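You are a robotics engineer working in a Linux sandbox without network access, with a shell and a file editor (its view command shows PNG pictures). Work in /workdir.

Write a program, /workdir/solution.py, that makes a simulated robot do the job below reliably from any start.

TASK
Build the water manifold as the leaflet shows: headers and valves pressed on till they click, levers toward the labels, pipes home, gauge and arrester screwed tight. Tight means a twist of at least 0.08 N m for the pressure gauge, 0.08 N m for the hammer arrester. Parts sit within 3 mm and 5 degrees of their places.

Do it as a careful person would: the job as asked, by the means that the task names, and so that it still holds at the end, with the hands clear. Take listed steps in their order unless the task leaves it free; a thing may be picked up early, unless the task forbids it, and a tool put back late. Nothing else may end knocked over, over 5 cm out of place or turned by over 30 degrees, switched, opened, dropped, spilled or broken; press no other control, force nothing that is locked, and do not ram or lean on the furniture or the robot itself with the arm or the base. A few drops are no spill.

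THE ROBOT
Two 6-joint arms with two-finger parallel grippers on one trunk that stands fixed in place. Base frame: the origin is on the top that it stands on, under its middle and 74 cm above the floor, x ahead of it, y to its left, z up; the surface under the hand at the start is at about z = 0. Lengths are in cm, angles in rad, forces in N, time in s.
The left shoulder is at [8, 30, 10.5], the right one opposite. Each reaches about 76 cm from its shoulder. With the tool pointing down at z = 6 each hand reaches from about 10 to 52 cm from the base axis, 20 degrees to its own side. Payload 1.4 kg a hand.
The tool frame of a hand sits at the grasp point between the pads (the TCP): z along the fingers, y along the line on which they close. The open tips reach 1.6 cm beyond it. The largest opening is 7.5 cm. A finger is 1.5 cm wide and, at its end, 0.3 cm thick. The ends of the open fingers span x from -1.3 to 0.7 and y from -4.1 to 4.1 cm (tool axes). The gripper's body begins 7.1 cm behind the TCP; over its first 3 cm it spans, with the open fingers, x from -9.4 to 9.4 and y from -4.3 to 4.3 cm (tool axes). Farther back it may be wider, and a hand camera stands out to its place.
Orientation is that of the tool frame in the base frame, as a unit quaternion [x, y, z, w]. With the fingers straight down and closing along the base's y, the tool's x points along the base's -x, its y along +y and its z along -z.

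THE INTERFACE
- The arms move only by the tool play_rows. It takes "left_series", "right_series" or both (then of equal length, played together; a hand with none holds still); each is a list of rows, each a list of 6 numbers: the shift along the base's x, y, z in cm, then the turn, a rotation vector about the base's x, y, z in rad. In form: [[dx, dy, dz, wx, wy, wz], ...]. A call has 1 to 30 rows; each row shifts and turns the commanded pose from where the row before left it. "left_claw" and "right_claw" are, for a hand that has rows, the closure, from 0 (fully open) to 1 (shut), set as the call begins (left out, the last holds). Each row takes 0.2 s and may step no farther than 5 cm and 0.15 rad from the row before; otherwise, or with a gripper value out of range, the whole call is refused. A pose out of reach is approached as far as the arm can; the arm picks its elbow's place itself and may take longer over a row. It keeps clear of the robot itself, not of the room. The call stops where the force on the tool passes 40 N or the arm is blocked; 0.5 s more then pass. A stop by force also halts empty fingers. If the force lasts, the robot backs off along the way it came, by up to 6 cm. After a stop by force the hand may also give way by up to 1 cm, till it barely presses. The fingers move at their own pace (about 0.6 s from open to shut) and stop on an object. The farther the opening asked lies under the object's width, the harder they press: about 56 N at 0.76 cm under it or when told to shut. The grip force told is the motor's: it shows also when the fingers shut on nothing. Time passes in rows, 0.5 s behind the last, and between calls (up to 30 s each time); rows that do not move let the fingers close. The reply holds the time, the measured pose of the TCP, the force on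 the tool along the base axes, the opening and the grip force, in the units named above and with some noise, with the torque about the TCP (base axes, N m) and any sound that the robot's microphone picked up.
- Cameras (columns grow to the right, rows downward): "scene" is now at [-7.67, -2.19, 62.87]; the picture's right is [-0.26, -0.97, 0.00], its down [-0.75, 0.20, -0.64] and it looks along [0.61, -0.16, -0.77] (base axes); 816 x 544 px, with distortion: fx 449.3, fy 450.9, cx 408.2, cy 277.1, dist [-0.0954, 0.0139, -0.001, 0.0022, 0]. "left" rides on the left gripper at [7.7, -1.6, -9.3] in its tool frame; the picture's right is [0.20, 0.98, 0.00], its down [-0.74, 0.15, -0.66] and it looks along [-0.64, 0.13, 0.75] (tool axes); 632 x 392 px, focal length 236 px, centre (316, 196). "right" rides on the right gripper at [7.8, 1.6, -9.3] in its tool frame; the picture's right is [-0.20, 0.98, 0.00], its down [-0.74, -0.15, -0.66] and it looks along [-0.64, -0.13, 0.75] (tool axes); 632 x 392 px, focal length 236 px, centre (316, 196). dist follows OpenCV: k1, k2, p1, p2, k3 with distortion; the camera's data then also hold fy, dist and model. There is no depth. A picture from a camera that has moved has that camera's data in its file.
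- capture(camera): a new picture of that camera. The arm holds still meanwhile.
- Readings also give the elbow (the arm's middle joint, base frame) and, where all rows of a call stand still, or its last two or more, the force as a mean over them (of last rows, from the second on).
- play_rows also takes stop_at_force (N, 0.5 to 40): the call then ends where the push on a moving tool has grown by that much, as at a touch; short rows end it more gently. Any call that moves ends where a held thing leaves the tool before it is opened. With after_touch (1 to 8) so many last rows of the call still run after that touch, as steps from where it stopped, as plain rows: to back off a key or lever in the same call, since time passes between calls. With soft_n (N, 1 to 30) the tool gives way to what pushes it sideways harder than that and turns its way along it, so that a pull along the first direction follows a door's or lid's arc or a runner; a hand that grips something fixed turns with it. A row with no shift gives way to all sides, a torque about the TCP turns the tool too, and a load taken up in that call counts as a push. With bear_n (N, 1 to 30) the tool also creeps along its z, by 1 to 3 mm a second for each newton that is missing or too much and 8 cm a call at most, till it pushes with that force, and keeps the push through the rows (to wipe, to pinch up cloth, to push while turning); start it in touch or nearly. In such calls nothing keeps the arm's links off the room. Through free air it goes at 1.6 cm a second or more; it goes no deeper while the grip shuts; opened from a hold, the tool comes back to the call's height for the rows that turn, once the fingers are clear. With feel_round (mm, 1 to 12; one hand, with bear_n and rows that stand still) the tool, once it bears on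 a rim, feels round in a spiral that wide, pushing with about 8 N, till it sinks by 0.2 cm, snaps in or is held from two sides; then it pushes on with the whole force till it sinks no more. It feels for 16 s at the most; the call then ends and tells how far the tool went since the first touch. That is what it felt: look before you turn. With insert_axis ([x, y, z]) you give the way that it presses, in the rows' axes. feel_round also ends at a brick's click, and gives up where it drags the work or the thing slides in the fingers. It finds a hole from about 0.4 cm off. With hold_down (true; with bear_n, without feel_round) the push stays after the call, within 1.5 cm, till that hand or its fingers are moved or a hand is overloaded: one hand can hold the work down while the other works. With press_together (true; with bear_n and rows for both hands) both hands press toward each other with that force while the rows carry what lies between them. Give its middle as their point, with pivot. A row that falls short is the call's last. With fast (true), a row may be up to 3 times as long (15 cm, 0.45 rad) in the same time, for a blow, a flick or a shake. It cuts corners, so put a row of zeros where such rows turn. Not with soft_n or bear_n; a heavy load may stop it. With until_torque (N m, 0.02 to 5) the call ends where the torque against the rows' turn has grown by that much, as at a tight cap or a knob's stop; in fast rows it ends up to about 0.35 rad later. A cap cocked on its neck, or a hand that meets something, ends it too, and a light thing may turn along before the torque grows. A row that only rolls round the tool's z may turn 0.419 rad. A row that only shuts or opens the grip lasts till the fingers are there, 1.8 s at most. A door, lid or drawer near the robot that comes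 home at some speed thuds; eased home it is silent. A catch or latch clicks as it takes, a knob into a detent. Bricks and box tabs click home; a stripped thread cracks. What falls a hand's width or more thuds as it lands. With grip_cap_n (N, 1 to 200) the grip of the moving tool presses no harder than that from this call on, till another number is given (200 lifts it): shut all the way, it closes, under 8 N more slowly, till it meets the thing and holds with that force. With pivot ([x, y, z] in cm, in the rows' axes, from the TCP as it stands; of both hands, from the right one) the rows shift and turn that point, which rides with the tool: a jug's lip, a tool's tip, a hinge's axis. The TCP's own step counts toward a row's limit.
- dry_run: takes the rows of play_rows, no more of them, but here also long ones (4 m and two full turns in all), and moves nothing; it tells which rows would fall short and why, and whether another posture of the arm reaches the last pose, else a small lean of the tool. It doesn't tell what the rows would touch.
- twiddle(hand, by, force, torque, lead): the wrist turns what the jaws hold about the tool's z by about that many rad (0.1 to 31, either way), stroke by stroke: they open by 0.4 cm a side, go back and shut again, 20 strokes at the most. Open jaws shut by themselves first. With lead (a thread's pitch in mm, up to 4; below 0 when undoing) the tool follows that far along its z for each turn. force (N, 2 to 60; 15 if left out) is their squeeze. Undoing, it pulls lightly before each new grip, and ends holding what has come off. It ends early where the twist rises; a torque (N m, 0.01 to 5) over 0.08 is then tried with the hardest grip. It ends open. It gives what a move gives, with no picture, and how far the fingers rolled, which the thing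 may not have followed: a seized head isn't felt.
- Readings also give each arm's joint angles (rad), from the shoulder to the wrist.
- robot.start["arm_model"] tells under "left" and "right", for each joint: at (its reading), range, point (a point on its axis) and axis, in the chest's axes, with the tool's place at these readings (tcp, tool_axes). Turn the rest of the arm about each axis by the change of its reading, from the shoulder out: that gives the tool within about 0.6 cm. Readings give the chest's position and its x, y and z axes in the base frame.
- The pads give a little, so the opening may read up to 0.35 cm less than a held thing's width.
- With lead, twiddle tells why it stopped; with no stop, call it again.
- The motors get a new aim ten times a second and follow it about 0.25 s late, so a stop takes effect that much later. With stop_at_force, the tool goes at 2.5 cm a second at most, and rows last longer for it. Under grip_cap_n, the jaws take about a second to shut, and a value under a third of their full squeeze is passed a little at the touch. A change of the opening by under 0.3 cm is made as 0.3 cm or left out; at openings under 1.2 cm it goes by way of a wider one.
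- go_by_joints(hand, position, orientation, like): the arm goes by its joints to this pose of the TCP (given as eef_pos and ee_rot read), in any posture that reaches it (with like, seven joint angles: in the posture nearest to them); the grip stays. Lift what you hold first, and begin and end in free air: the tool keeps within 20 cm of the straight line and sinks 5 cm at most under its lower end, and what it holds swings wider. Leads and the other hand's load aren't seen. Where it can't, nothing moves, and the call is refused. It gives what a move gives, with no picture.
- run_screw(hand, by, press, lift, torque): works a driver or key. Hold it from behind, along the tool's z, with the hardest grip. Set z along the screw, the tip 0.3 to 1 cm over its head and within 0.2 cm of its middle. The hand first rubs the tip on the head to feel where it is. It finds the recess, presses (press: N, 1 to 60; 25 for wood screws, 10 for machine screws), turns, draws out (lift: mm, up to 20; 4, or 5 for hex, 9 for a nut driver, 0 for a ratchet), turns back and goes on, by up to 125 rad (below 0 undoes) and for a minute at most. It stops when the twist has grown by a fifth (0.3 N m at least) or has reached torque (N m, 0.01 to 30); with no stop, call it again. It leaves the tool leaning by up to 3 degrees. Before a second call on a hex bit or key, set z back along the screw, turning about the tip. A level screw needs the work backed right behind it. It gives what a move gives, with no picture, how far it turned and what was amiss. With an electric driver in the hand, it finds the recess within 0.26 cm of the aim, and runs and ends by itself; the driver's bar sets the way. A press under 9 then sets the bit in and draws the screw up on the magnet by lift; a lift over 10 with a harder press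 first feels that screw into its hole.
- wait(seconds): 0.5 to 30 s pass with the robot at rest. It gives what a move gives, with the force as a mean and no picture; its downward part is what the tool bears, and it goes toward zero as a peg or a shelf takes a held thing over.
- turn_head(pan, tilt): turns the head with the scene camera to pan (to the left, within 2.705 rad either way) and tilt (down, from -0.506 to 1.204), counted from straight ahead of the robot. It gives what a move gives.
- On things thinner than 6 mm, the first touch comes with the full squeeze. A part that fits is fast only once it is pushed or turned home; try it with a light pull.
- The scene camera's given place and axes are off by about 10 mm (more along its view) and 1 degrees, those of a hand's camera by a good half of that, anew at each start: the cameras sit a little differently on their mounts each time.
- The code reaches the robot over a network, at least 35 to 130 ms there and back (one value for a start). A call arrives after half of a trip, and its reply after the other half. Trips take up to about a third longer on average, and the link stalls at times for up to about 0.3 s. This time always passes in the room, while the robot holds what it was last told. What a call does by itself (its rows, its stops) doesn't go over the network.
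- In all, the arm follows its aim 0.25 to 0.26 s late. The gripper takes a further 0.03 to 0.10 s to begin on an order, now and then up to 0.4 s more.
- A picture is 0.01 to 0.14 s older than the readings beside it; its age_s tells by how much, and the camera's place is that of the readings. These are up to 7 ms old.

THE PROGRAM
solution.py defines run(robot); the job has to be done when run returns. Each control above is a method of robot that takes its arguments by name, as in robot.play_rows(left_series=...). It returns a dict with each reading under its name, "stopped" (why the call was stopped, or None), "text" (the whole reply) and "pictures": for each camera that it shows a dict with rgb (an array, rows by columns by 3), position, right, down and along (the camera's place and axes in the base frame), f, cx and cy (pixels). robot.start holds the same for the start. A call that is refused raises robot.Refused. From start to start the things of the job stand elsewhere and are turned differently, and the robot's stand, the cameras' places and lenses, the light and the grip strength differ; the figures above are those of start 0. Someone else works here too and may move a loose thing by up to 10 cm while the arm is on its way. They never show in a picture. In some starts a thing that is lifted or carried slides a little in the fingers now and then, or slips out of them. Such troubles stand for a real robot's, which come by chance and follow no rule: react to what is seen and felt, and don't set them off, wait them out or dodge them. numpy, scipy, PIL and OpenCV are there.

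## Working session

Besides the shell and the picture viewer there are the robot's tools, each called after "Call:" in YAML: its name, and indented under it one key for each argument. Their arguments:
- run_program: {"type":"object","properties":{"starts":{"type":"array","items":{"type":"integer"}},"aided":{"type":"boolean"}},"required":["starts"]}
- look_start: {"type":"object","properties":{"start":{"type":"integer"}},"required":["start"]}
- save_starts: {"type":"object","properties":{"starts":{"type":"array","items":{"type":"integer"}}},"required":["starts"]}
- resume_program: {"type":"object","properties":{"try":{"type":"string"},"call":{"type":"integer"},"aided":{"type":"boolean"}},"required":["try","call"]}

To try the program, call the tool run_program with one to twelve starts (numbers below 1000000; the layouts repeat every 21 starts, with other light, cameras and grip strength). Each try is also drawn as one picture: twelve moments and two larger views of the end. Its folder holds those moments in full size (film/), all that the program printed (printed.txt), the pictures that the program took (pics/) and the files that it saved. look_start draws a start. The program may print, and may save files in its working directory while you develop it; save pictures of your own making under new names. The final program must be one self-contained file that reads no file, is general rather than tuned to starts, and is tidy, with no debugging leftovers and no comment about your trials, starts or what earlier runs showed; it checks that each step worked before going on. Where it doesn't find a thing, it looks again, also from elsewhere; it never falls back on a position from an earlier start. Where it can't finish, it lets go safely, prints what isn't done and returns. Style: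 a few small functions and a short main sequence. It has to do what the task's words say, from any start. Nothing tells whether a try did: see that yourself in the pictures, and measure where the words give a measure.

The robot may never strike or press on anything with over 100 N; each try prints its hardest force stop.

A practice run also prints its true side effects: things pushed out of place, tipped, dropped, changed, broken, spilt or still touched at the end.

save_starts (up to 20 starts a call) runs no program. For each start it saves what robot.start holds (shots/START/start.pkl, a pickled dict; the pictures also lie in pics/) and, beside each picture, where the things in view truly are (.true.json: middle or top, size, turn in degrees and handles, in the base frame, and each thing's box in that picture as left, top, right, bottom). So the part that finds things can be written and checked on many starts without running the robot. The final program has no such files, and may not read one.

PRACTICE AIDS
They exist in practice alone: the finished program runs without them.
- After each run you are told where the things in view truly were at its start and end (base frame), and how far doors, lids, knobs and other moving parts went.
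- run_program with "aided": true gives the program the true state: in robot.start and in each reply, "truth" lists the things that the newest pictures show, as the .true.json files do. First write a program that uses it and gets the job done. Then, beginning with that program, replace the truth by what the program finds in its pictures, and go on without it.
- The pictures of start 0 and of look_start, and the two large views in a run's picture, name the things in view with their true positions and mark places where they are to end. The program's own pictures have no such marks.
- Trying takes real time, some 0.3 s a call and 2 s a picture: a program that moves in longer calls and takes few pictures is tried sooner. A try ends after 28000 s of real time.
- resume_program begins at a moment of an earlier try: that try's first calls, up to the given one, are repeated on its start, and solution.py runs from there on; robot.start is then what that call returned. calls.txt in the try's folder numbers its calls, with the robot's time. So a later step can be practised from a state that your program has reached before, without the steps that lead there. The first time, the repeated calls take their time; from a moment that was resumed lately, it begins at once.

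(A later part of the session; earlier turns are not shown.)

```bash
cd /workdir; ls; wc -l src/*; cat dev/build.sh; cat dev/hooks.py
```

```text
__pycache__
dev
log.txt
pics
runs
shots
solution.py
src
src_bak1
src_bak2
src_bak3
start0
v
   76 src/10_math.py
   52 src/15_kin.py
  107 src/20_body.py
  123 src/30_kit.py
  161 src/40_view.py
  170 src/45_find.py
  191 src/50_arm.py
   21 src/55_seats.py
  239 src/60_bench.py
  226 src/70_plan.py
  371 src/80_steps.py
  127 src/90_main.py
 1864 total
#!/bin/bash
# usage: build.sh [extra dev files...]; with no arguments builds the clean solution
cd /workdir; cat src/*.py "$@" > solution.py; python3 -m py_compile solution.py && wc -l solution.py
# ---- dev hooks
import pickle as _pk, time as _tm, os as _os, traceback as _tb
np.set_printoptions(precision=2, suppress=True, linewidth=200)
_log = open('log.txt', 'w'); _S = SimpleNamespace(t=0, n=0, pic=0, truth=None, bench=None, views=[], calls=0)
def LOG(*a):
    print('%6.1f c%d p%d' % (_S.t, _S.calls, _S.pic), *[('%.2f' % x if isinstance(x, (float, np.floating)) else x) for x in a], file=_log, flush=True)
def err(A, B):
    e = step_between(A, B); return '[%s|%s]' % (' '.join('%.2f' % x for x in e[:3]), ' '.join('%.1f' % x for x in e[3:] / DEG))
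class Spy:
    def __init__(s, r):
        s.r = r; s.start = dict(r.start); s.Refused = r.Refused
        if 'left' not in s.start.get('pictures', {}): s.start['pictures'] = {h: r.capture(camera=h)['pictures'][h] for h in ('left', 'right')}
    def __getattr__(s, name):
        f = getattr(s.r, name)
        def g(**kw):
            out = f(**kw); _S.t = out.get('time', _S.t); _S.calls += 1
            if name == 'capture': _S.pic += 1; _S.truth = out.get('truth')
            extra = [l for l in out['text'].split('\n') if l and not l.startswith(('left_', 'right_', 'chest', 'head', 'time', 'left joints', 'right joints', 'truth'))]
            extra = [l for l in extra if not l.startswith('stops so far')]
            if extra and name != 'capture': LOG('   say', name, ' / '.join(extra)[:300])
            return out
        return g
def wrap(name, after, owner=None):
    f = getattr(owner, name) if owner else globals()[name]
    def g(*a, **k):
        t0 = _tm.process_time(); out = f(*a, **k); after(out, _tm.process_time() - t0, *a, **k); return out
    if owner: setattr(owner, name, g)
    else: globals()[name] = g
def keep(tag, view, **kw):
    d = dict(tag=tag, rgb=np.uint8(view.rgb), focal=view.focal, centre=view.centre, T=view.T, truth=_S.truth, t=_S.t, **kw); b = _S.bench
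    if b: d.update(plate=b.plate, mounted=[(p.kind.name, p.T) for p in b.mounted], loose=[(p.kind.name, p.T) for p in b.loose], arms=[dict(q=a.q, pose=a.pose, width=a.width, base=a.base, bias=a.bias, mount=a.mount, held=a.held and (a.held.kind.name, a.held.T)) for a in b.arms])
    _pk.dump(d, open('view%03d.pkl' % _S.pic, 'wb'))
wrap('__init__', lambda o, dt, s, r: setattr(_S, 'bench', s), Bench)
wrap('hand_view', lambda o, dt, b, arm: keep(arm.hand, o[0]))
wrap('head_view', lambda o, dt, b: keep('scene', o[0]))
wrap('track', lambda o, dt, v, body, T, *a, **k: LOG('   track', len(body.solids), 'm', o.match, 'n', o.count, err(T, o.T), 'cpu', dt))
wrap('learn_mount', lambda o, dt, b, arm: LOG('mount', arm.hand, o, err(arm.told_mount, arm.mount)))
wrap('calibrate', lambda o, dt, arm, s: LOG('calib', arm.hand, len(s), arm.bias / DEG, err(HERE, arm.base), err(arm.finger_mount, arm.mount), 'cpu', dt))
wrap('travel', lambda o, dt, b, arm, q: LOG(' travel', arm.hand, arm.pose[:3, 3], 'miss', err(arm.pose_at(q), arm.pose), 'cpu', dt))
def _wt(arm):
    if not arm.held: return 0.0
    q = arm.q; a0 = inverse(arm.hand, arm.aim_for(q)) - arm.sag - q
    return float((inverse(arm.hand, arm.aim) - q)[:4] * STIFFNESS[:4] / BAND[:4] ** 2 / STIFFNESS[:4] @ a0[:4] / (a0[:4] / BAND[:4] ** 2 @ a0[:4]) * arm.held.kind.weight)
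wrap('settle', lambda o, dt, arm, T, *a, **k: LOG(' settle', arm.hand, 'miss', err(T, arm.pose), 'F', arm.reply[arm.hand + '_force'], 'tare', arm.tare), Arm)
wrap('update', lambda o, dt, *a, **k: LOG('update', 'cpu', dt, '; '.join('%s %s %.2f' % (p.kind.name[:9], p.place.round(1), p.match) for p in o)))
def _desc(m):
    if not m: return 'NONE'
    T = m.start @ m.grip.T; G = m.goal @ m.grip.T
    return '%s steps %d h%s w%.1f/%.1f tilt %.0f->%.0f to %s up%.0f cost %.1f' % (m.arm.hand, m.steps, np.round(m.grip.middle, 1), m.width, m.release, angle(T[:3, 2], -EZ) / DEG, angle(G[:3, 2], -EZ) / DEG, m.goal[:3, 3].round(0), m.goal[2, 2], m.cost)
wrap('plan', lambda o, dt, b, part, seat, *a: LOG('PLAN', part.kind.name, part.place, _desc(o), 'cpu', dt))
wrap('set_width', lambda o, dt, arm, w, **k: LOG(' width', w, '->', arm.width, 'grip', arm.reply[arm.hand + '_finger_force']), Arm)
def _true_of(kind, near):
    W = _S.bench.plate @ inv(shift((36.3, -10, PLATE_TOP)))
    c = [(norm(apply(W, t['centre']) - near), apply(W, t['centre']), t) for t in _S.truth or [] if t['name'] == kind.name]
    return min(c, key=lambda x: x[0]) if c else None
def _held(o, dt, b, arm, *a):
    p = apply(arm.pose @ arm.held.T, arm.held.kind.body.mid); t = _true_of(arm.held.kind, p)
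    if t: LOG('   held est-true', p - t[1], 'true', t[2]['centre'], 'yaw', t[2]['yaw'], 'tilt', t[2]['tilt'])
wrap('look_at_load', _held)
def _left(o, dt, b, arm, move, seat):
    p = apply(b.plate @ seat.T, seat.kind.body.mid); t = _true_of(seat.kind, p)
    if t: LOG('DONE', seat.kind.name, 'true-seat', t[1] - p, 'true', t[2]['centre'], 'yaw', t[2]['yaw'], 'tilt', t[2]['tilt'], t[2]['foot_top_z'])
wrap('fit_on', _left); wrap('screw_tight', lambda o, dt, b, seat: _left(o, dt, b, 0, 0, seat))
def _ck(o, dt, b, *a):
    if any(x.held for x in b.arms): return
    _pk.dump(dict(plate=b.plate, mounted=[SEATS.index(p) for p in b.mounted], loose=[(p.kind.name, p.T, p.match, p.sure) for p in b.loose], pic=_S.pic, calls=_S.calls,
        arms=[{k: v for k, v in vars(x).items() if k not in ('robot', 'reply')} for x in b.arms], slack={SEATS.index(k): v for k, v in b.slack.items()}, rest={k: v for k, v in vars(b).items() if k not in ('robot', 'arms', 'plate', 'built', 'mounted', 'loose', 'slack')}), open('ck%d.pkl' % _S.calls, 'wb')); LOG('CK', _S.calls)
wrap('advance', _ck)
_prepare = prepare
def prepare(b):
    robot = b.robot
    if robot.start['time'] < 1:
        _prepare(b); LOG('STOCK', [k.name for k in KINDS if b.misses(k)], len(b.loose)); _ck(0, 0, b); return
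    c = [d for f in open('/workdir/dev/resume.txt').read().split() for d in [_pk.load(open('/workdir/runs/' + f, 'rb'))]]
    d = min(c, key=lambda d: sum(norm(a['told'][:3, 3] - robot.start[a['hand'] + '_eef_pos']) for a in d['arms']))
    vars(b).update(d['rest']); b.plate = d['plate']
    _S.calls, _S.pic = d['calls'], d['pic']
    b.slack = {SEATS[k]: v for k, v in d['slack'].items()}
    for k in d['mounted']: b.add(SEATS[k])
    b.loose = [Part([k for k in KINDS if k.name == n][0], *r) for n, *r in d['loose']]
    for x, a in zip(b.arms, d['arms']): vars(x).update({k: v for k, v in a.items() if k not in ('told', 'aim', 'width')})
_advance = advance
def advance(b, step):
    if step and _S.t - _S.last > 700: LOG('TIMEOUT'); raise KeyboardInterrupt
    n = len(b.mounted) - len(b.slack); _advance(b, step)
    if len(b.mounted) - len(b.slack) > n: _S.last = _S.t
_stand_clear = stand_clear
def stand_clear(b):
    import sys
    if sys.exc_info()[0] is not KeyboardInterrupt: _stand_clear(b)
_run = run
def run(robot):
    _S.last = robot.start['time'] + 200
    try: _run(Spy(robot))
    except BaseException: LOG(_tb.format_exc()); print(_tb.format_exc()[-300:])
    LOG('cpu total', _tm.process_time())
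```

```bash
cd /workdir; cat src/60_bench.py src/70_plan.py
```

```text
# ---------------------------------------------------------------- the bench

KINDS = (COLD, HOT, GAUGE, ARRESTER, BLUE_VALVE, RED_VALVE, BLUE_PIPE, RED_PIPE, WHITE_PIPE)
TABLE = Body([(WOOD, box((0, 58), (-65, 45), (-3, 0)))])


class Bench:
    """The robot, and what is known of the things before it."""

    def __init__(self, robot):
        self.robot, self.arms = robot, [Arm(robot, hand) for hand in SIDE]
        self.plate, self.built = None, PLATE.body
        self.mounted, self.loose = [], []
        self.looks = []  # the postures and spots of the close looks since the last grip
        self.slack = {}  # nuts that are on their studs but not tight, and how far each has been turned

    def fixed(self):
        return [(body, self.plate) for body in (*FIXTURES, PLATE.body)] + [(p.kind.body, self.plate @ p.T) for p in self.mounted]

    def add(self, part):
        """Notes a part as mounted; its pose is in the plate's frame. Plate, headers and valves are the landmark."""
        self.mounted.append(part)
        self.built = joined([p for p in self.mounted if not p.kind.round])

    def done(self, seat):
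        return seat in self.mounted and seat not in self.slack

    def needs(self, kind):
        return sum(seat.kind is kind and seat not in self.mounted for seat in SEATS)

    def misses(self, kind):
        return sum(part.kind is kind for part in self.loose) < self.needs(kind)

    def before_landmark(self):
        return [(p.kind.body, self.plate @ p.T) for p in self.mounted if p.kind.round] + [
            (p.kind.body, p.T) for p in self.loose]

    def things(self, without=None):
        return self.fixed() + [(part.kind.body, part.T) for part in self.loose if part is not without]

    def obstacles(self, arm, without=None):
        """All that an arm may run into."""
        other = self.arms[arm is self.arms[0]]
        return self.things(without) + other.shape(other.q) + TRUNK

    def ground(self, pts):
        """The height of the table, board or plate under points."""
        x, y, _ = abs(apply(inv(self.plate), pts)).T
        return np.select([(x < 10) & (y < 18), (x < 17.5) & (y < 44)], [PLATE_TOP, BOARD_TOP], 0.0)

    def on_table(self, pts):
        x, y, _ = apply(inv(self.plate), pts).T
        return (x > -36) & (x < 36) & (abs(y) < 58)


def joined(parts):
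    return Body(PLATE.body.solids + [(colour, apply(p.T, pts)) for p in parts for colour, pts in p.kind.body.solids])


def head_picture(bench):
    return View(bench.robot.capture(camera="scene")["pictures"]["scene"])


def find_plate(bench):
    """Finds the mounting plate, turning the head if need be. It lies level, which the picture is put right by."""
    for pan in (None, 0.0, -0.6, 0.6):
        if pan is not None:
            bench.robot.turn_head(pan=pan, tilt=0.9)
        view = head_picture(bench).balance([(TABLE, HERE)])
        arms = [piece for arm in bench.arms for piece in arm.shape(arm.q)]
        rough = suspects(view, [PLATE], arms, lambda p: 0 * p[:, 0] + PLATE_TOP - 0.4, lambda p: TABLE.gap(p) < 4, 3)
        for part in sorted((f.part for f in weigh(view, rough, arms)), key=lambda p: -p.match)[:1]:
            seen = fit(view, PLATE.body, part.T, arms, (2, 2, 2, 0.03, 0.03, 0.1))
            if seen.match > 0.6:
                eye = view.T[:3, 3]
                T = turn(np.cross(seen.T[:3, 2], EZ), eye) @ seen.T
                bench.plate = frame(np.r_[T[:2, 3], PLATE_TOP], EZ, T[:3, 0])
                return
    raise Setback("the mounting plate can't be found")


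def head_view(bench):
    """A picture from the head, placed by the plate in it, and the arms that are in the way."""
    arms = [piece for arm in bench.arms for piece in arm.shape(arm.q)]
    view = head_picture(bench).balance(bench.fixed() + arms)
    seen = track(view, bench.built, bench.plate, arms + bench.before_landmark(), (1.5, 1.5, 1.5, 0.03, 0.03, 0.03))
    if seen.match > 0.45:
        view.T = bench.plate @ inv(seen.T) @ view.T
    return view, arms


def hand_view(bench, arm):
    """A picture from a hand, placed by the arm's pose, and the fingers and load that are in the way."""
    view = arm.capture()
    view.T = arm.pose @ arm.mount
    hand = [(finger_body(round(arm.width, 2)), arm.pose)] + arm.shape(arm.q, 4)[1:]
    return view.balance(bench.things() + hand), hand


def update(bench, view, hidden, region, lost=None):
    """Brings the list of loose parts up to date with a picture, within a region. Pipes are looked for in their rack
    and where they were last seen, unless their kind is the lost one."""
    blockers = bench.fixed() + hidden
    racked = [Part(kind, bench.plate @ shift(hole)) for kind in KINDS if kind.family == "pipe" for hole in RACK_HOLES]
    hints = [part for part in bench.loose + racked if in_sight(view, part, blockers) > 0.5]
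    unseen = [part for part in bench.loose if part not in hints]
    others = blockers + [(part.kind.body, part.T) for part in unseen]
    kinds = [kind for kind in KINDS if bench.needs(kind) and (kind.family != "pipe" or kind is lost)]
    found = recognise(view, hints + suspects(view, kinds, others, bench.ground, bench.on_table), others)
    found = [replace(part, T=grounded(bench, view, part)) for part in found if bench.needs(part.kind) and region(part.place)
             and in_sight(view, part, blockers) > 0.4 and not any(overlap(part, other) for other in unseen)]

    def gone(part):
        return region(part.place) and in_sight(view, part, blockers) > 0.7 and (
            norm(part.place - view.T[:3, 3]) < 27 or colour_match(view, part, blockers).agreement < 0.3)

    bench.loose = found + [part for part in bench.loose if not any(overlap(part, new) for new in found) and not gone(part)]
    return found


def grounded(bench, view, part):
    """A part's pose, moved along the line of sight until it touches what it rests on."""
    corners, ray = apply(part.T, part.kind.body.verts), unit(part.place - view.T[:3, 3])
    height = (corners[:, 2] - bench.ground(corners + 0.15 * (part.place - corners))).min()
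    return shift(ray * height / max(-ray[2], 0.5)) @ part.T if abs(height) < 0.7 else part.T


def in_sight(view, part, blockers):
    """The share of a part that a picture should show."""
    pts = apply(part.T, core_points(part.kind)[0])
    uv = view.project(pts)
    return np.mean(view.inside(uv) & (view.cast(blockers, uv)[0] > apply(inv(view.T), pts)[:, 2] - 0.5))


# ---------------------------------------------------------------- getting about

def room(arm, q, obstacles, enough):
    return clearance(arm.shape(q, 3), obstacles, enough)


def raised(arm, q, height):
    """A posture like q with the hand higher up; it draws back and leans out where it has to."""
    T = arm.pose_at(q)
    inward = unit(np.r_[6, -30 * SIDE[arm.hand], T[2, 3]] - T[:3, 3])
    postures = arm.posture_for(np.array([shift(height * EZ + back * inward) @ T for back in range(0, 30, 2)]))
    postures = postures[postures[:, 2] > FORE_BEND + 0.4]
    return np.clip(postures[0], Q_LOW + 0.05, Q_HIGH - 0.05) if len(postures) else q


def shortfall(arm, route, obstacles, limit):
    """By how much a route comes closer to things than it should; near its ends it may come closer."""
    steps = [np.linspace(a, b, 2 + int(abs(b - a).max() / 0.06))[1:] for a, b in zip(route, route[1:])]
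    postures, worst = np.vstack(steps), 0.0
    ends = [(q, room(arm, q, obstacles, 2.5)) for q in (route[0], route[-1])]
    for q in postures[np.argsort(abs(np.arange(len(postures)) - len(postures) / 2))]:
        need = min(2.5, *(gap - 0.4 + 7 * abs(q - end).max() for end, gap in ends))
        worst = max(worst, need - room(arm, q, obstacles, need))
        if worst >= limit:
            break
    return worst


def travel(bench, arm, goal):
    """Takes an arm to a posture along the lowest route that is clear."""
    start, obstacles, best, least = arm.q, bench.obstacles(arm), None, 1.5
    for a, b in ((0, 0), (4, 4), (0, 7), (7, 0), (8, 8), (13, 5), (5, 13), (13, 13), (19, 19), (26, 26)):
        route = [start, raised(arm, start, a) if a else start, raised(arm, goal, b) if b else goal, goal]
        short = shortfall(arm, route, obstacles, least)
        if short < least:
            best, least = route, short
        if least < 0.01:
            break
    arm.shunned.append(goal)
    if best is None:
        raise Setback("no clear way for the %s arm" % arm.hand)
    arm.follow(best[1:])
    if abs(arm.q - goal).max() > 0.06:
        arm.relax()
        arm.follow([goal])
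    arm.shunned.pop()


def park(bench, arm):
    if abs(arm.q - PARKED[arm.hand]).max() > 0.1:
        travel(bench, arm, PARKED[arm.hand])


def viewpoints(arm, target, offset):
    """Postures that have a target at an offset in the tool's frame, with how far from upright the camera sees it."""
    leans = [np.zeros(3)] + [tilt * DEG * rot(k * 45 * DEG * EZ)[0] for tilt in (20, 40, 55) for k in range(8)]
    poses = np.array([pose(rot(lean) @ rot(k * 30 * DEG * EZ) @ DOWN, target) @ inv(shift(offset))
                      for lean in leans for k in range(12)])
    postures, eyes = arm.posture_for(poses), (poses @ arm.mount)[:, :3, 3] - target
    ok = leeway(postures) > 0.1
    return postures[ok], np.arccos(eyes[ok, 2] / norm(eyes[ok], axis=1))


def learn_mount(bench, arm):
    """Finds how the hand's camera really sits, from the open fingers in its picture."""
    view, fingers = arm.capture(), Body(finger_body(round(arm.width, 2)).solids[:6])
    view.balance([(body, inv(arm.pose) @ T) for body, T in bench.fixed()] + [(fingers, HERE)])
    palm = [(Body(finger_body(round(arm.width, 2)).solids[6:]), HERE)]
    fits = [fit(view, fingers, HERE, palm, (1, 1, 1, 0.005, 0.005, 0.005), (16, 10, 6, 4, 3, 2, 2), start=shift(p))
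            for p in ((0, 0, 0), (0.6, 0, -0.6), (-0.6, 0, 0.6), (0, 0, -1))]
    best = max(fits, key=lambda f: f.match)
    arm.finger_mount = arm.mount = inv(best.T) @ arm.mount
    return best.match


def learn_arm(bench, arm, count=7):
    """Looks at the plate from several postures to learn where the hand really is."""
    targets = apply(bench.plate, [(-3, y - 5 * SIDE[arm.hand], 0) for y in (-5, 5)])
    postures = np.vstack([q[slant < 60 * DEG] for q, slant in (viewpoints(arm, p, (-1, 0, 16)) for p in targets)])
    postures = postures[(leeway(postures) > 0.2) & (abs(postures[:, 5]) < 1.6)]
    obstacles, sightings, tried = bench.obstacles(arm), [], []
    while len(sightings) < count:
        if len(tried) > 2 * count or not len(postures):
            raise Setback("the %s hand's camera can't make out the plate" % arm.hand)
        novelty = np.min([norm((postures - q) * (2, 2, 2, 1, 1, 0.5), axis=1) for q in tried], 0) if tried else 0
        k = np.argmax(novelty - 0.15 * norm(postures - arm.q, axis=1))
        goal, postures = postures[k], np.delete(postures, k, 0)
        if room(arm, goal, obstacles, 4.5) < 4.5:
            continue
        tried.append(goal)
        try:
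            travel(bench, arm, goal)
        except Setback:
            continue
        view, hand = hand_view(bench, arm)
        others = hand + bench.before_landmark()
        rough = track(view, bench.built, bench.plate, others, (3, 3, 3, 0.1, 0.1, 0.1), 50 if len(sightings) < 3 else 20)
        seen = fit(view, bench.built, rough.T, others, (3, 3, 3, 0.1, 0.1, 0.1), pivot=bench.plate[:3, 3])
        if seen.match > 0.55 and seen.count > 100:
            doubt = np.linalg.inv(seen.info + 1e-3 * np.eye(6)) + np.diag([0.12] * 3 + [0.006] * 3) ** 2
            sightings.append(SimpleNamespace(q=arm.q, plate=bench.plate, seen=inv(view.T) @ seen.T,
                                             weight=np.linalg.inv(np.linalg.cholesky(doubt))))
            calibrate(arm, sightings)


# ---------------------------------------------------------------- choosing grips

LIFT, PLAY = 4.0, 0.3  # how far above a grip the hand starts; the least play between an open finger and a part
EYE = np.array([7.7, 0, -9.3])  # about where a hand's camera sits
SPINS = np.array([turn(k * 30 * DEG * EZ) for k in range(12)])


class Relief:
    """A scene as seen from above: at each level, how far each cell is from anything that reaches higher."""
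    CORNER, CELL, SIZE = np.array([-8, -76, -0.15], np.float32), np.float32([0.2, 0.2, 0.15]), np.array([380, 680, 150])

    def __init__(self, scene):
        self.heights = np.zeros(self.SIZE[:2], np.float32)
        for body, T in scene:
            corners = self.cells(apply(T, body.verts))
            patch = tuple(slice(lo, hi + 1) for lo, hi in zip(corners.min(0)[:2], corners.max(0)[:2]))
            xy = self.CORNER[:2] + self.CELL[:2] * (np.moveaxis(np.mgrid[patch], 0, -1).reshape(-1, 2) + 0.5)
            eye = np.r_[xy.mean(0), 3000]
            far, _ = body.cast(apply(inv(T), eye), (np.c_[xy, 0 * xy[:, 0]] - eye) / 3000 @ T[:3, :3])
            self.heights[patch] = np.maximum(self.heights[patch], (3000 - far).reshape(self.heights[patch].shape))
        levels = self.CORNER[2] + self.CELL[2] * (np.arange(self.SIZE[2]) + 0.2)
        self.free = np.stack([np.float16(np.minimum(cv2.distanceTransform(np.uint8(self.heights < z), cv2.DIST_L2, 5), 50))
                              for z in levels], -1)

    def cells(self, pts):
        return np.clip((np.float32(pts) - self.CORNER) / self.CELL, 0, self.SIZE - 1).astype(np.int32)

    def room(self, pts):
        """How far these points could move sideways before meeting something."""
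        return (self.free[tuple(np.moveaxis(self.cells(pts), -1, 0))] - 0.5) * self.CELL[0]


def handles(kind):
    """Where a kind may be gripped: middle, closing line, width, cost, and whether it can be fitted by that grip."""
    def line(bearing):
        return rot(bearing * DEG * EZ)[:, 0]

    if kind.family == "header":
        outlets, middle = (4, -8.6) if kind is COLD else (2, -3.2)
        along = np.arange(0, 1 - PITCH * outlets, -PITCH / 2)
        return [*(((0, y, 1.6), EX, 2.8, 0.15 * abs(y - middle), abs(y - middle) < 3.5) for y in along),
                *(((0, y, 1.6), EZ, 2.8, 0.5 + 0.15 * abs(y - middle), False) for y in along[1::2]),
                *(((0, y, 4.6), EY, 1.56, 0.5 + 0.15 * abs(y - middle), False) for y in along[::2])]
    if kind.family == "valve":
        return [((0, 0, 5.4), EY, 2.32, 0, True), ((0, 0, 3.4), EZ, 6.8, 2.5, False),
                *(((0, 0, 5.4), line(b), 2.32, 0.5, False) for b in (60, 120)),
                *(((0, 0, z), line(b), 2.32, cost, False) for z, cost in ((0.7, 1.5), (1.5, 0.8)) for b in (13, 50, 90, 130, 167)),
                *(((-0.53, -0.01 * b, z), line(b), 3.42, cost + abs(b) / 20 - 0.5, False) for b in (-25, -10, 10, 25)
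                  for z, cost in ((3.0, 0.4), (3.9, 0), (4.9, 0), (5.9, 0.8)))]
    return {"gauge": [((0, 0, 3.5), EY, 5.0, 0, True), ((0, 0, 0.65), EY, 1.95, 0.6, False), ((0, 1.5, 3.5), EZ, 2.2, 1, False)],
            "arrester": [((0, 0, z), EY, 2.48, cost, z > 4) for z, cost in ((3.2, 0.4), (4.8, 0), (6.6, 0.1))],
            "pipe": [((0, 0, z), EY, 1.6, cost, z > 5) for z, cost in ((4, 0.2), (5.6, 0), (7.4, 0.1))]}[kind.family]


@lru_cache(None)
def hand_points(width):
    """Points all over a hand, closest together at the fingertips."""
    body = hand_body(round(width + 2 * PLAY, 2))
    grid = np.mgrid[-9:9.1:1.8, -5.4:5.5:1.8, -6.5:-15:-1.8].reshape(3, -1).T
    kept = [*body.verts[:48]]
    for p in np.vstack([body.verts, body.wire, grid[body.gap(grid) < 0]]):
        if norm(np.array(kept) - p, axis=1).min() > 0.8 - 0.12 * p[2]:
            kept.append(p)
    return np.float32(np.unique(kept, axis=0))


@dataclass
class Grip:
    """A way to hold a part: the tool's pose in the part's frame, and the handle's middle and width."""
    T: np.ndarray
    middle: tuple
    width: float
    cost: float
    fits: bool


@lru_cache(None)
def grips(kind):
    """All the grips on a kind, in one list for each width."""
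    found = {}
    for (middle, line, width, cost, fits), flip, lean, (depth, extra) in product(
            handles(kind), (1, -1), range(-180, 180, 9), ((-0.4, 0), (0.3, 0.3), (0.7, 0.5), (1.05, 1.2))):
        y = flip * line
        z = rot(lean * DEG * y) @ (EX if line is EZ else -EZ)
        T = frame(middle - depth * z, z, np.cross(y, z))
        end_on = kind.family in ("pipe", "arrester") and angle(T[:3, :3] @ EYE, EZ) < 25 * DEG
        if kind.body.gap(apply(T, hand_points(width)), 0.2).min() > 0.12:
            found.setdefault(width, []).append(Grip(T, middle, width, cost + extra + end_on, fits and abs(lean) <= 45))
    return list(found.values())


def placed(poses, pts):
    return pts @ np.float32(poses[:, :3, :3].transpose(0, 2, 1)) + np.float32(poses[:, None, :3, 3])


@lru_cache(999)
def handy_grips(kind, group, up):
    """Which grips of a group come from above and slide onto the part freely, when 'up' in its frame points up;
    and which of these wouldn't if the hand were a little off."""
    def free(tools):
        ok = np.arange(len(tools))
        for height in (0.8, 1.7, 2.8, LIFT):
            pts = placed(inv(R) @ backed(tools[ok], height), hand_points(some[0].width))
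            ok = ok[kind.body.gap(pts.reshape(-1, 3), 0.2).reshape(pts.shape[:2]).min(1) > 0.1]
        return np.isin(np.arange(len(tools)), ok)

    some, R = grips(kind)[group], inv(frame((0, 0, 0), up, np.array([0.3, 0.5, 0.1])))
    tools = R @ np.array([grip.T for grip in some])
    handy = np.nonzero((tools[:, 2, 2] < -np.cos(64 * DEG)) & (abs(tools[:, 2, 1]) < 0.6))[0]
    handy = handy[free(tools[handy])]
    return handy, ~(free(tools[handy] @ shift(0.5 * EX)) & free(tools[handy] @ shift(-0.5 * EX)))


def same_poses(part):
    """The poses that a part can't be told apart in."""
    flips = [HERE, turn(np.pi * EX, part.kind.body.mid)] if part.kind.family == "pipe" else [HERE]
    return [part.T @ flip @ spin for flip in flips for spin in (SPINS if part.kind.round else [HERE])]


def resting_places(bench, relief, part, makeshifts):
    """Poses, with their costs, in which a part may be put down: on free and level spots. As a last resort it may be
    let go of just above such a spot, in one of the makeshift (turn, height) ways."""
    spots = apply(bench.plate, [(x, y, 0) for x in (-22, -13.7, -7, -1.5, 4, 10) for y in range(-40, 51, 5)])
    spots[:, 2] = bench.ground(spots)
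    costs = 0.15 * np.maximum(8 - relief.room(spots + EZ), 0) + 0.01 * norm(spots - part.place, axis=1)
    costs += 0.02 * norm(spots - apply(bench.plate, (-12, -4, 0)), axis=1)
    rests = [(R, 0, 0.5 * (R is not UPRIGHT)) for R in part.kind.rests if not any(R is shaky for shaky in SHAKY)]
    rests += [(pose(R), height, 70 + 10 * height) for R, height in makeshifts]
    body, found, used = part.kind.body, [], []
    for k in np.argsort(costs):
        if len(found) < 66 * max(len(rests), 3) and sum(norm(spots[k] - spot) < 9 for spot in used) < 2:
            before = len(found)
            for (R, height, extra), spin in product(rests, SPINS):
                foot = np.r_[apply(R, body.mid)[:2], apply(R, body.verts)[:, 2].min() - height]
                T = shift(spots[k]) @ spin @ shift(-foot) @ R
                pts = apply(T, body.wire[::7]) * (1, 1, 0) + (spots[k, 2] + 0.3) * EZ
                if relief.room(pts).min() > 1.5 and (bench.ground(pts + 0.1 * (pts - spots[k])) == spots[k, 2]).all():
                    found.append((T, costs[k] + extra))
            used += [spots[k]] * (len(found) > before)
    return found


def elbow_room(arm, postures, hand):
    """How far a hand's points keep from its own upper arm and the stand, as the robot itself reckons it."""
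    tools, (shoulder, elbow, *_) = links(arm.hand, postures)
    pts, along = placed(tools, hand), (elbow - shoulder)[:, None] / UPPER
    t = np.clip(((pts - shoulder[:, None]) * along).sum(2), 0, UPPER)
    upper = norm(pts - shoulder[:, None] - t[..., None] * along, axis=2) - np.interp(t, (1, 5), (5.0, 4.0))
    stand = [body.gap(pts.reshape(-1, 3), 0).reshape(t.shape) - 1 for body, _ in TRUNK[1:3]]
    return np.min([upper, *stand], (0, 2))


def grip_costs(arm, relief, tools, width, least_leeway):
    """What each of these tool poses costs an arm, and how much wider than the part the fingers may open there."""
    cost, slack = np.full(len(tools), np.inf), np.zeros(len(tools))
    at, above = arm.posture_for(tools), arm.posture_for(backed(tools, LIFT))
    spare = np.minimum(leeway(at), leeway(above) + 0.03)
    ok = np.nonzero((spare > least_leeway) & (tools[:, 2, 2] < -np.cos(64 * DEG)) & (abs(tools[:, 2, 1]) < 0.6))[0]
    hand = hand_points(width)
    margin = np.clip(-0.08 * hand[:, 2], 0, 0.7)
    for some in (slice(None, None, 7), slice(None)):
        room = (relief.room(placed(tools[ok], hand[some]) - margin[some, None] * np.float32(EZ)) - margin[some]).min(1)
        ok, room = ok[room > 0.1], room[room > 0.1]
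    reach = norm(tools[ok, :2, 3] - (6, -30 * SIDE[arm.hand]), axis=1)
    cramp, near = np.zeros(len(ok)), reach < 25
    cramp[near] = np.maximum(3 - elbow_room(arm, at[ok][near], hand), 0)
    stretch = np.maximum(reach - 50, 0) / 4 + 8 * np.maximum(FORE_BEND + 0.7 - above[ok, 2], 0)
    slack[ok] = 2 * PLAY + np.clip(room - PLAY, 0, 1.4)
    cost[ok] = (5 * np.maximum(0.25 - spare[ok], 0) + stretch + 0.5 * cramp ** 2 + 99 * (cramp > 3.8)
                + 1 / np.minimum(room + PLAY, 2) + sum(np.maximum(2 - 4 * norm(above[ok] - q, axis=1), 0) for q in arm.shunned))
    cost += 0.6 * (np.arccos(np.clip(-tools[:, 2, 2], -1, 1)) / (45 * DEG)) ** 2 + 3 * tools[:, 2, 1] ** 2
    return np.where(cost < 99, cost, np.inf), slack


def plan(bench, part, seat, holder=None):
    """The first move of the best way to get a part to its seat, by as many as three grips; None if there is none.
    With no seat it ends at a resting place. With a holder it begins with that arm's grip, and ends wherever it can."""
    kind, relief = part.kind, Relief(bench.things(part)[1:] + TRUNK)
    starts = [part.T] if holder else same_poses(part)
    ends = same_poses(Part(kind, bench.plate @ seat.T))[:len(SPINS)] if seat else []
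    makeshifts = [(part.T[:3, :3], 0.2), (part.T[:3, :3], 1)] if holder or not seat else []
    makeshifts += [(DOWN @ holder.held.T[:3, :3], 2)] if holder else []
    places = [(T, 0) for T in starts] + resting_places(bench, relief, part, makeshifts) + [(T, 0) for T in ends]
    number = np.arange(len(places))
    is_start, is_end = number < len(starts), number >= len(places) - len(ends)
    groups = [(arm, some, k) for arm in bench.arms for k, some in enumerate(grips(kind))]
    groups += [(holder, [replace(holder.grip, T=inv(holder.held.T))], None)] if holder else []
    ways, tables = [(arm, grip) for arm, some, _ in groups for grip in some], []
    for arm, some, k in groups:
        tools, table = np.array([grip.T for grip in some]), np.full((2, len(places), len(some)), np.inf, np.float32)
        for p, (T, extra) in enumerate(places):
            handy, snug = ([0], 0) if k is None else handy_grips(kind, k, tuple(T[2, :3].round(2)))
            least = (0.07 if is_start[p] or is_end[p] else 0.15) / (2 if k is None else 1)
            table[:, p, handy] = grip_costs(arm, relief, shift(-0.25 * is_end[p] * EZ) @ T @ tools[handy], some[0].width, least)
            table[0, p, handy] += extra / 2 + snug
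        tables.append(table)
    cost, slack = np.concatenate(tables, 2)
    cost += [grip.cost / 2 for _, grip in ways]
    cost[np.ix_(is_end, [not grip.fits for _, grip in ways])] = np.inf
    if holder:
        cost[0], cost[0, -1] = np.inf, 0
    moves = cheapest_moves(cost, is_start, np.where(is_end, 0, np.where(is_start | bool(seat and not holder), np.inf, 50)))
    for a, g, b in moves:
        arm, grip = ways[g]
        width, release = np.minimum(grip.width + slack[[a, b], g], OPEN).tolist()
        return SimpleNamespace(arm=arm, grip=grip, start=places[a][0], goal=places[b][0], final=is_end[b], width=width,
                               release=release, cost=cost[a, g], steps=len(moves))


def cheapest_moves(cost, is_start, finish):
    """The cheapest chain of (place, grip, next place); cost has a row for each place, and finish is the cost of ending there."""
    onward, tables = finish, []
    for _ in range(3):
        by_grip = (cost[np.isfinite(onward)] + onward[np.isfinite(onward), None]).min(0)
        tables.append((onward, by_grip))
        from_place = (cost + by_grip).min(1) + 2
        onward = np.where(is_start, np.inf, np.minimum(finish, from_place))
    place, moves = np.argmin(np.where(is_start, from_place, np.inf)), []
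    left = from_place[place] if is_start[place] else np.inf
    while left < finish[place]:
        onward, by_grip = tables.pop()
        grip = np.argmin(cost[place] + by_grip)
        moves.append((place, grip, np.argmin(cost[:, grip] + onward)))
        place = moves[-1][2]
        left = onward[place]
    return moves
```

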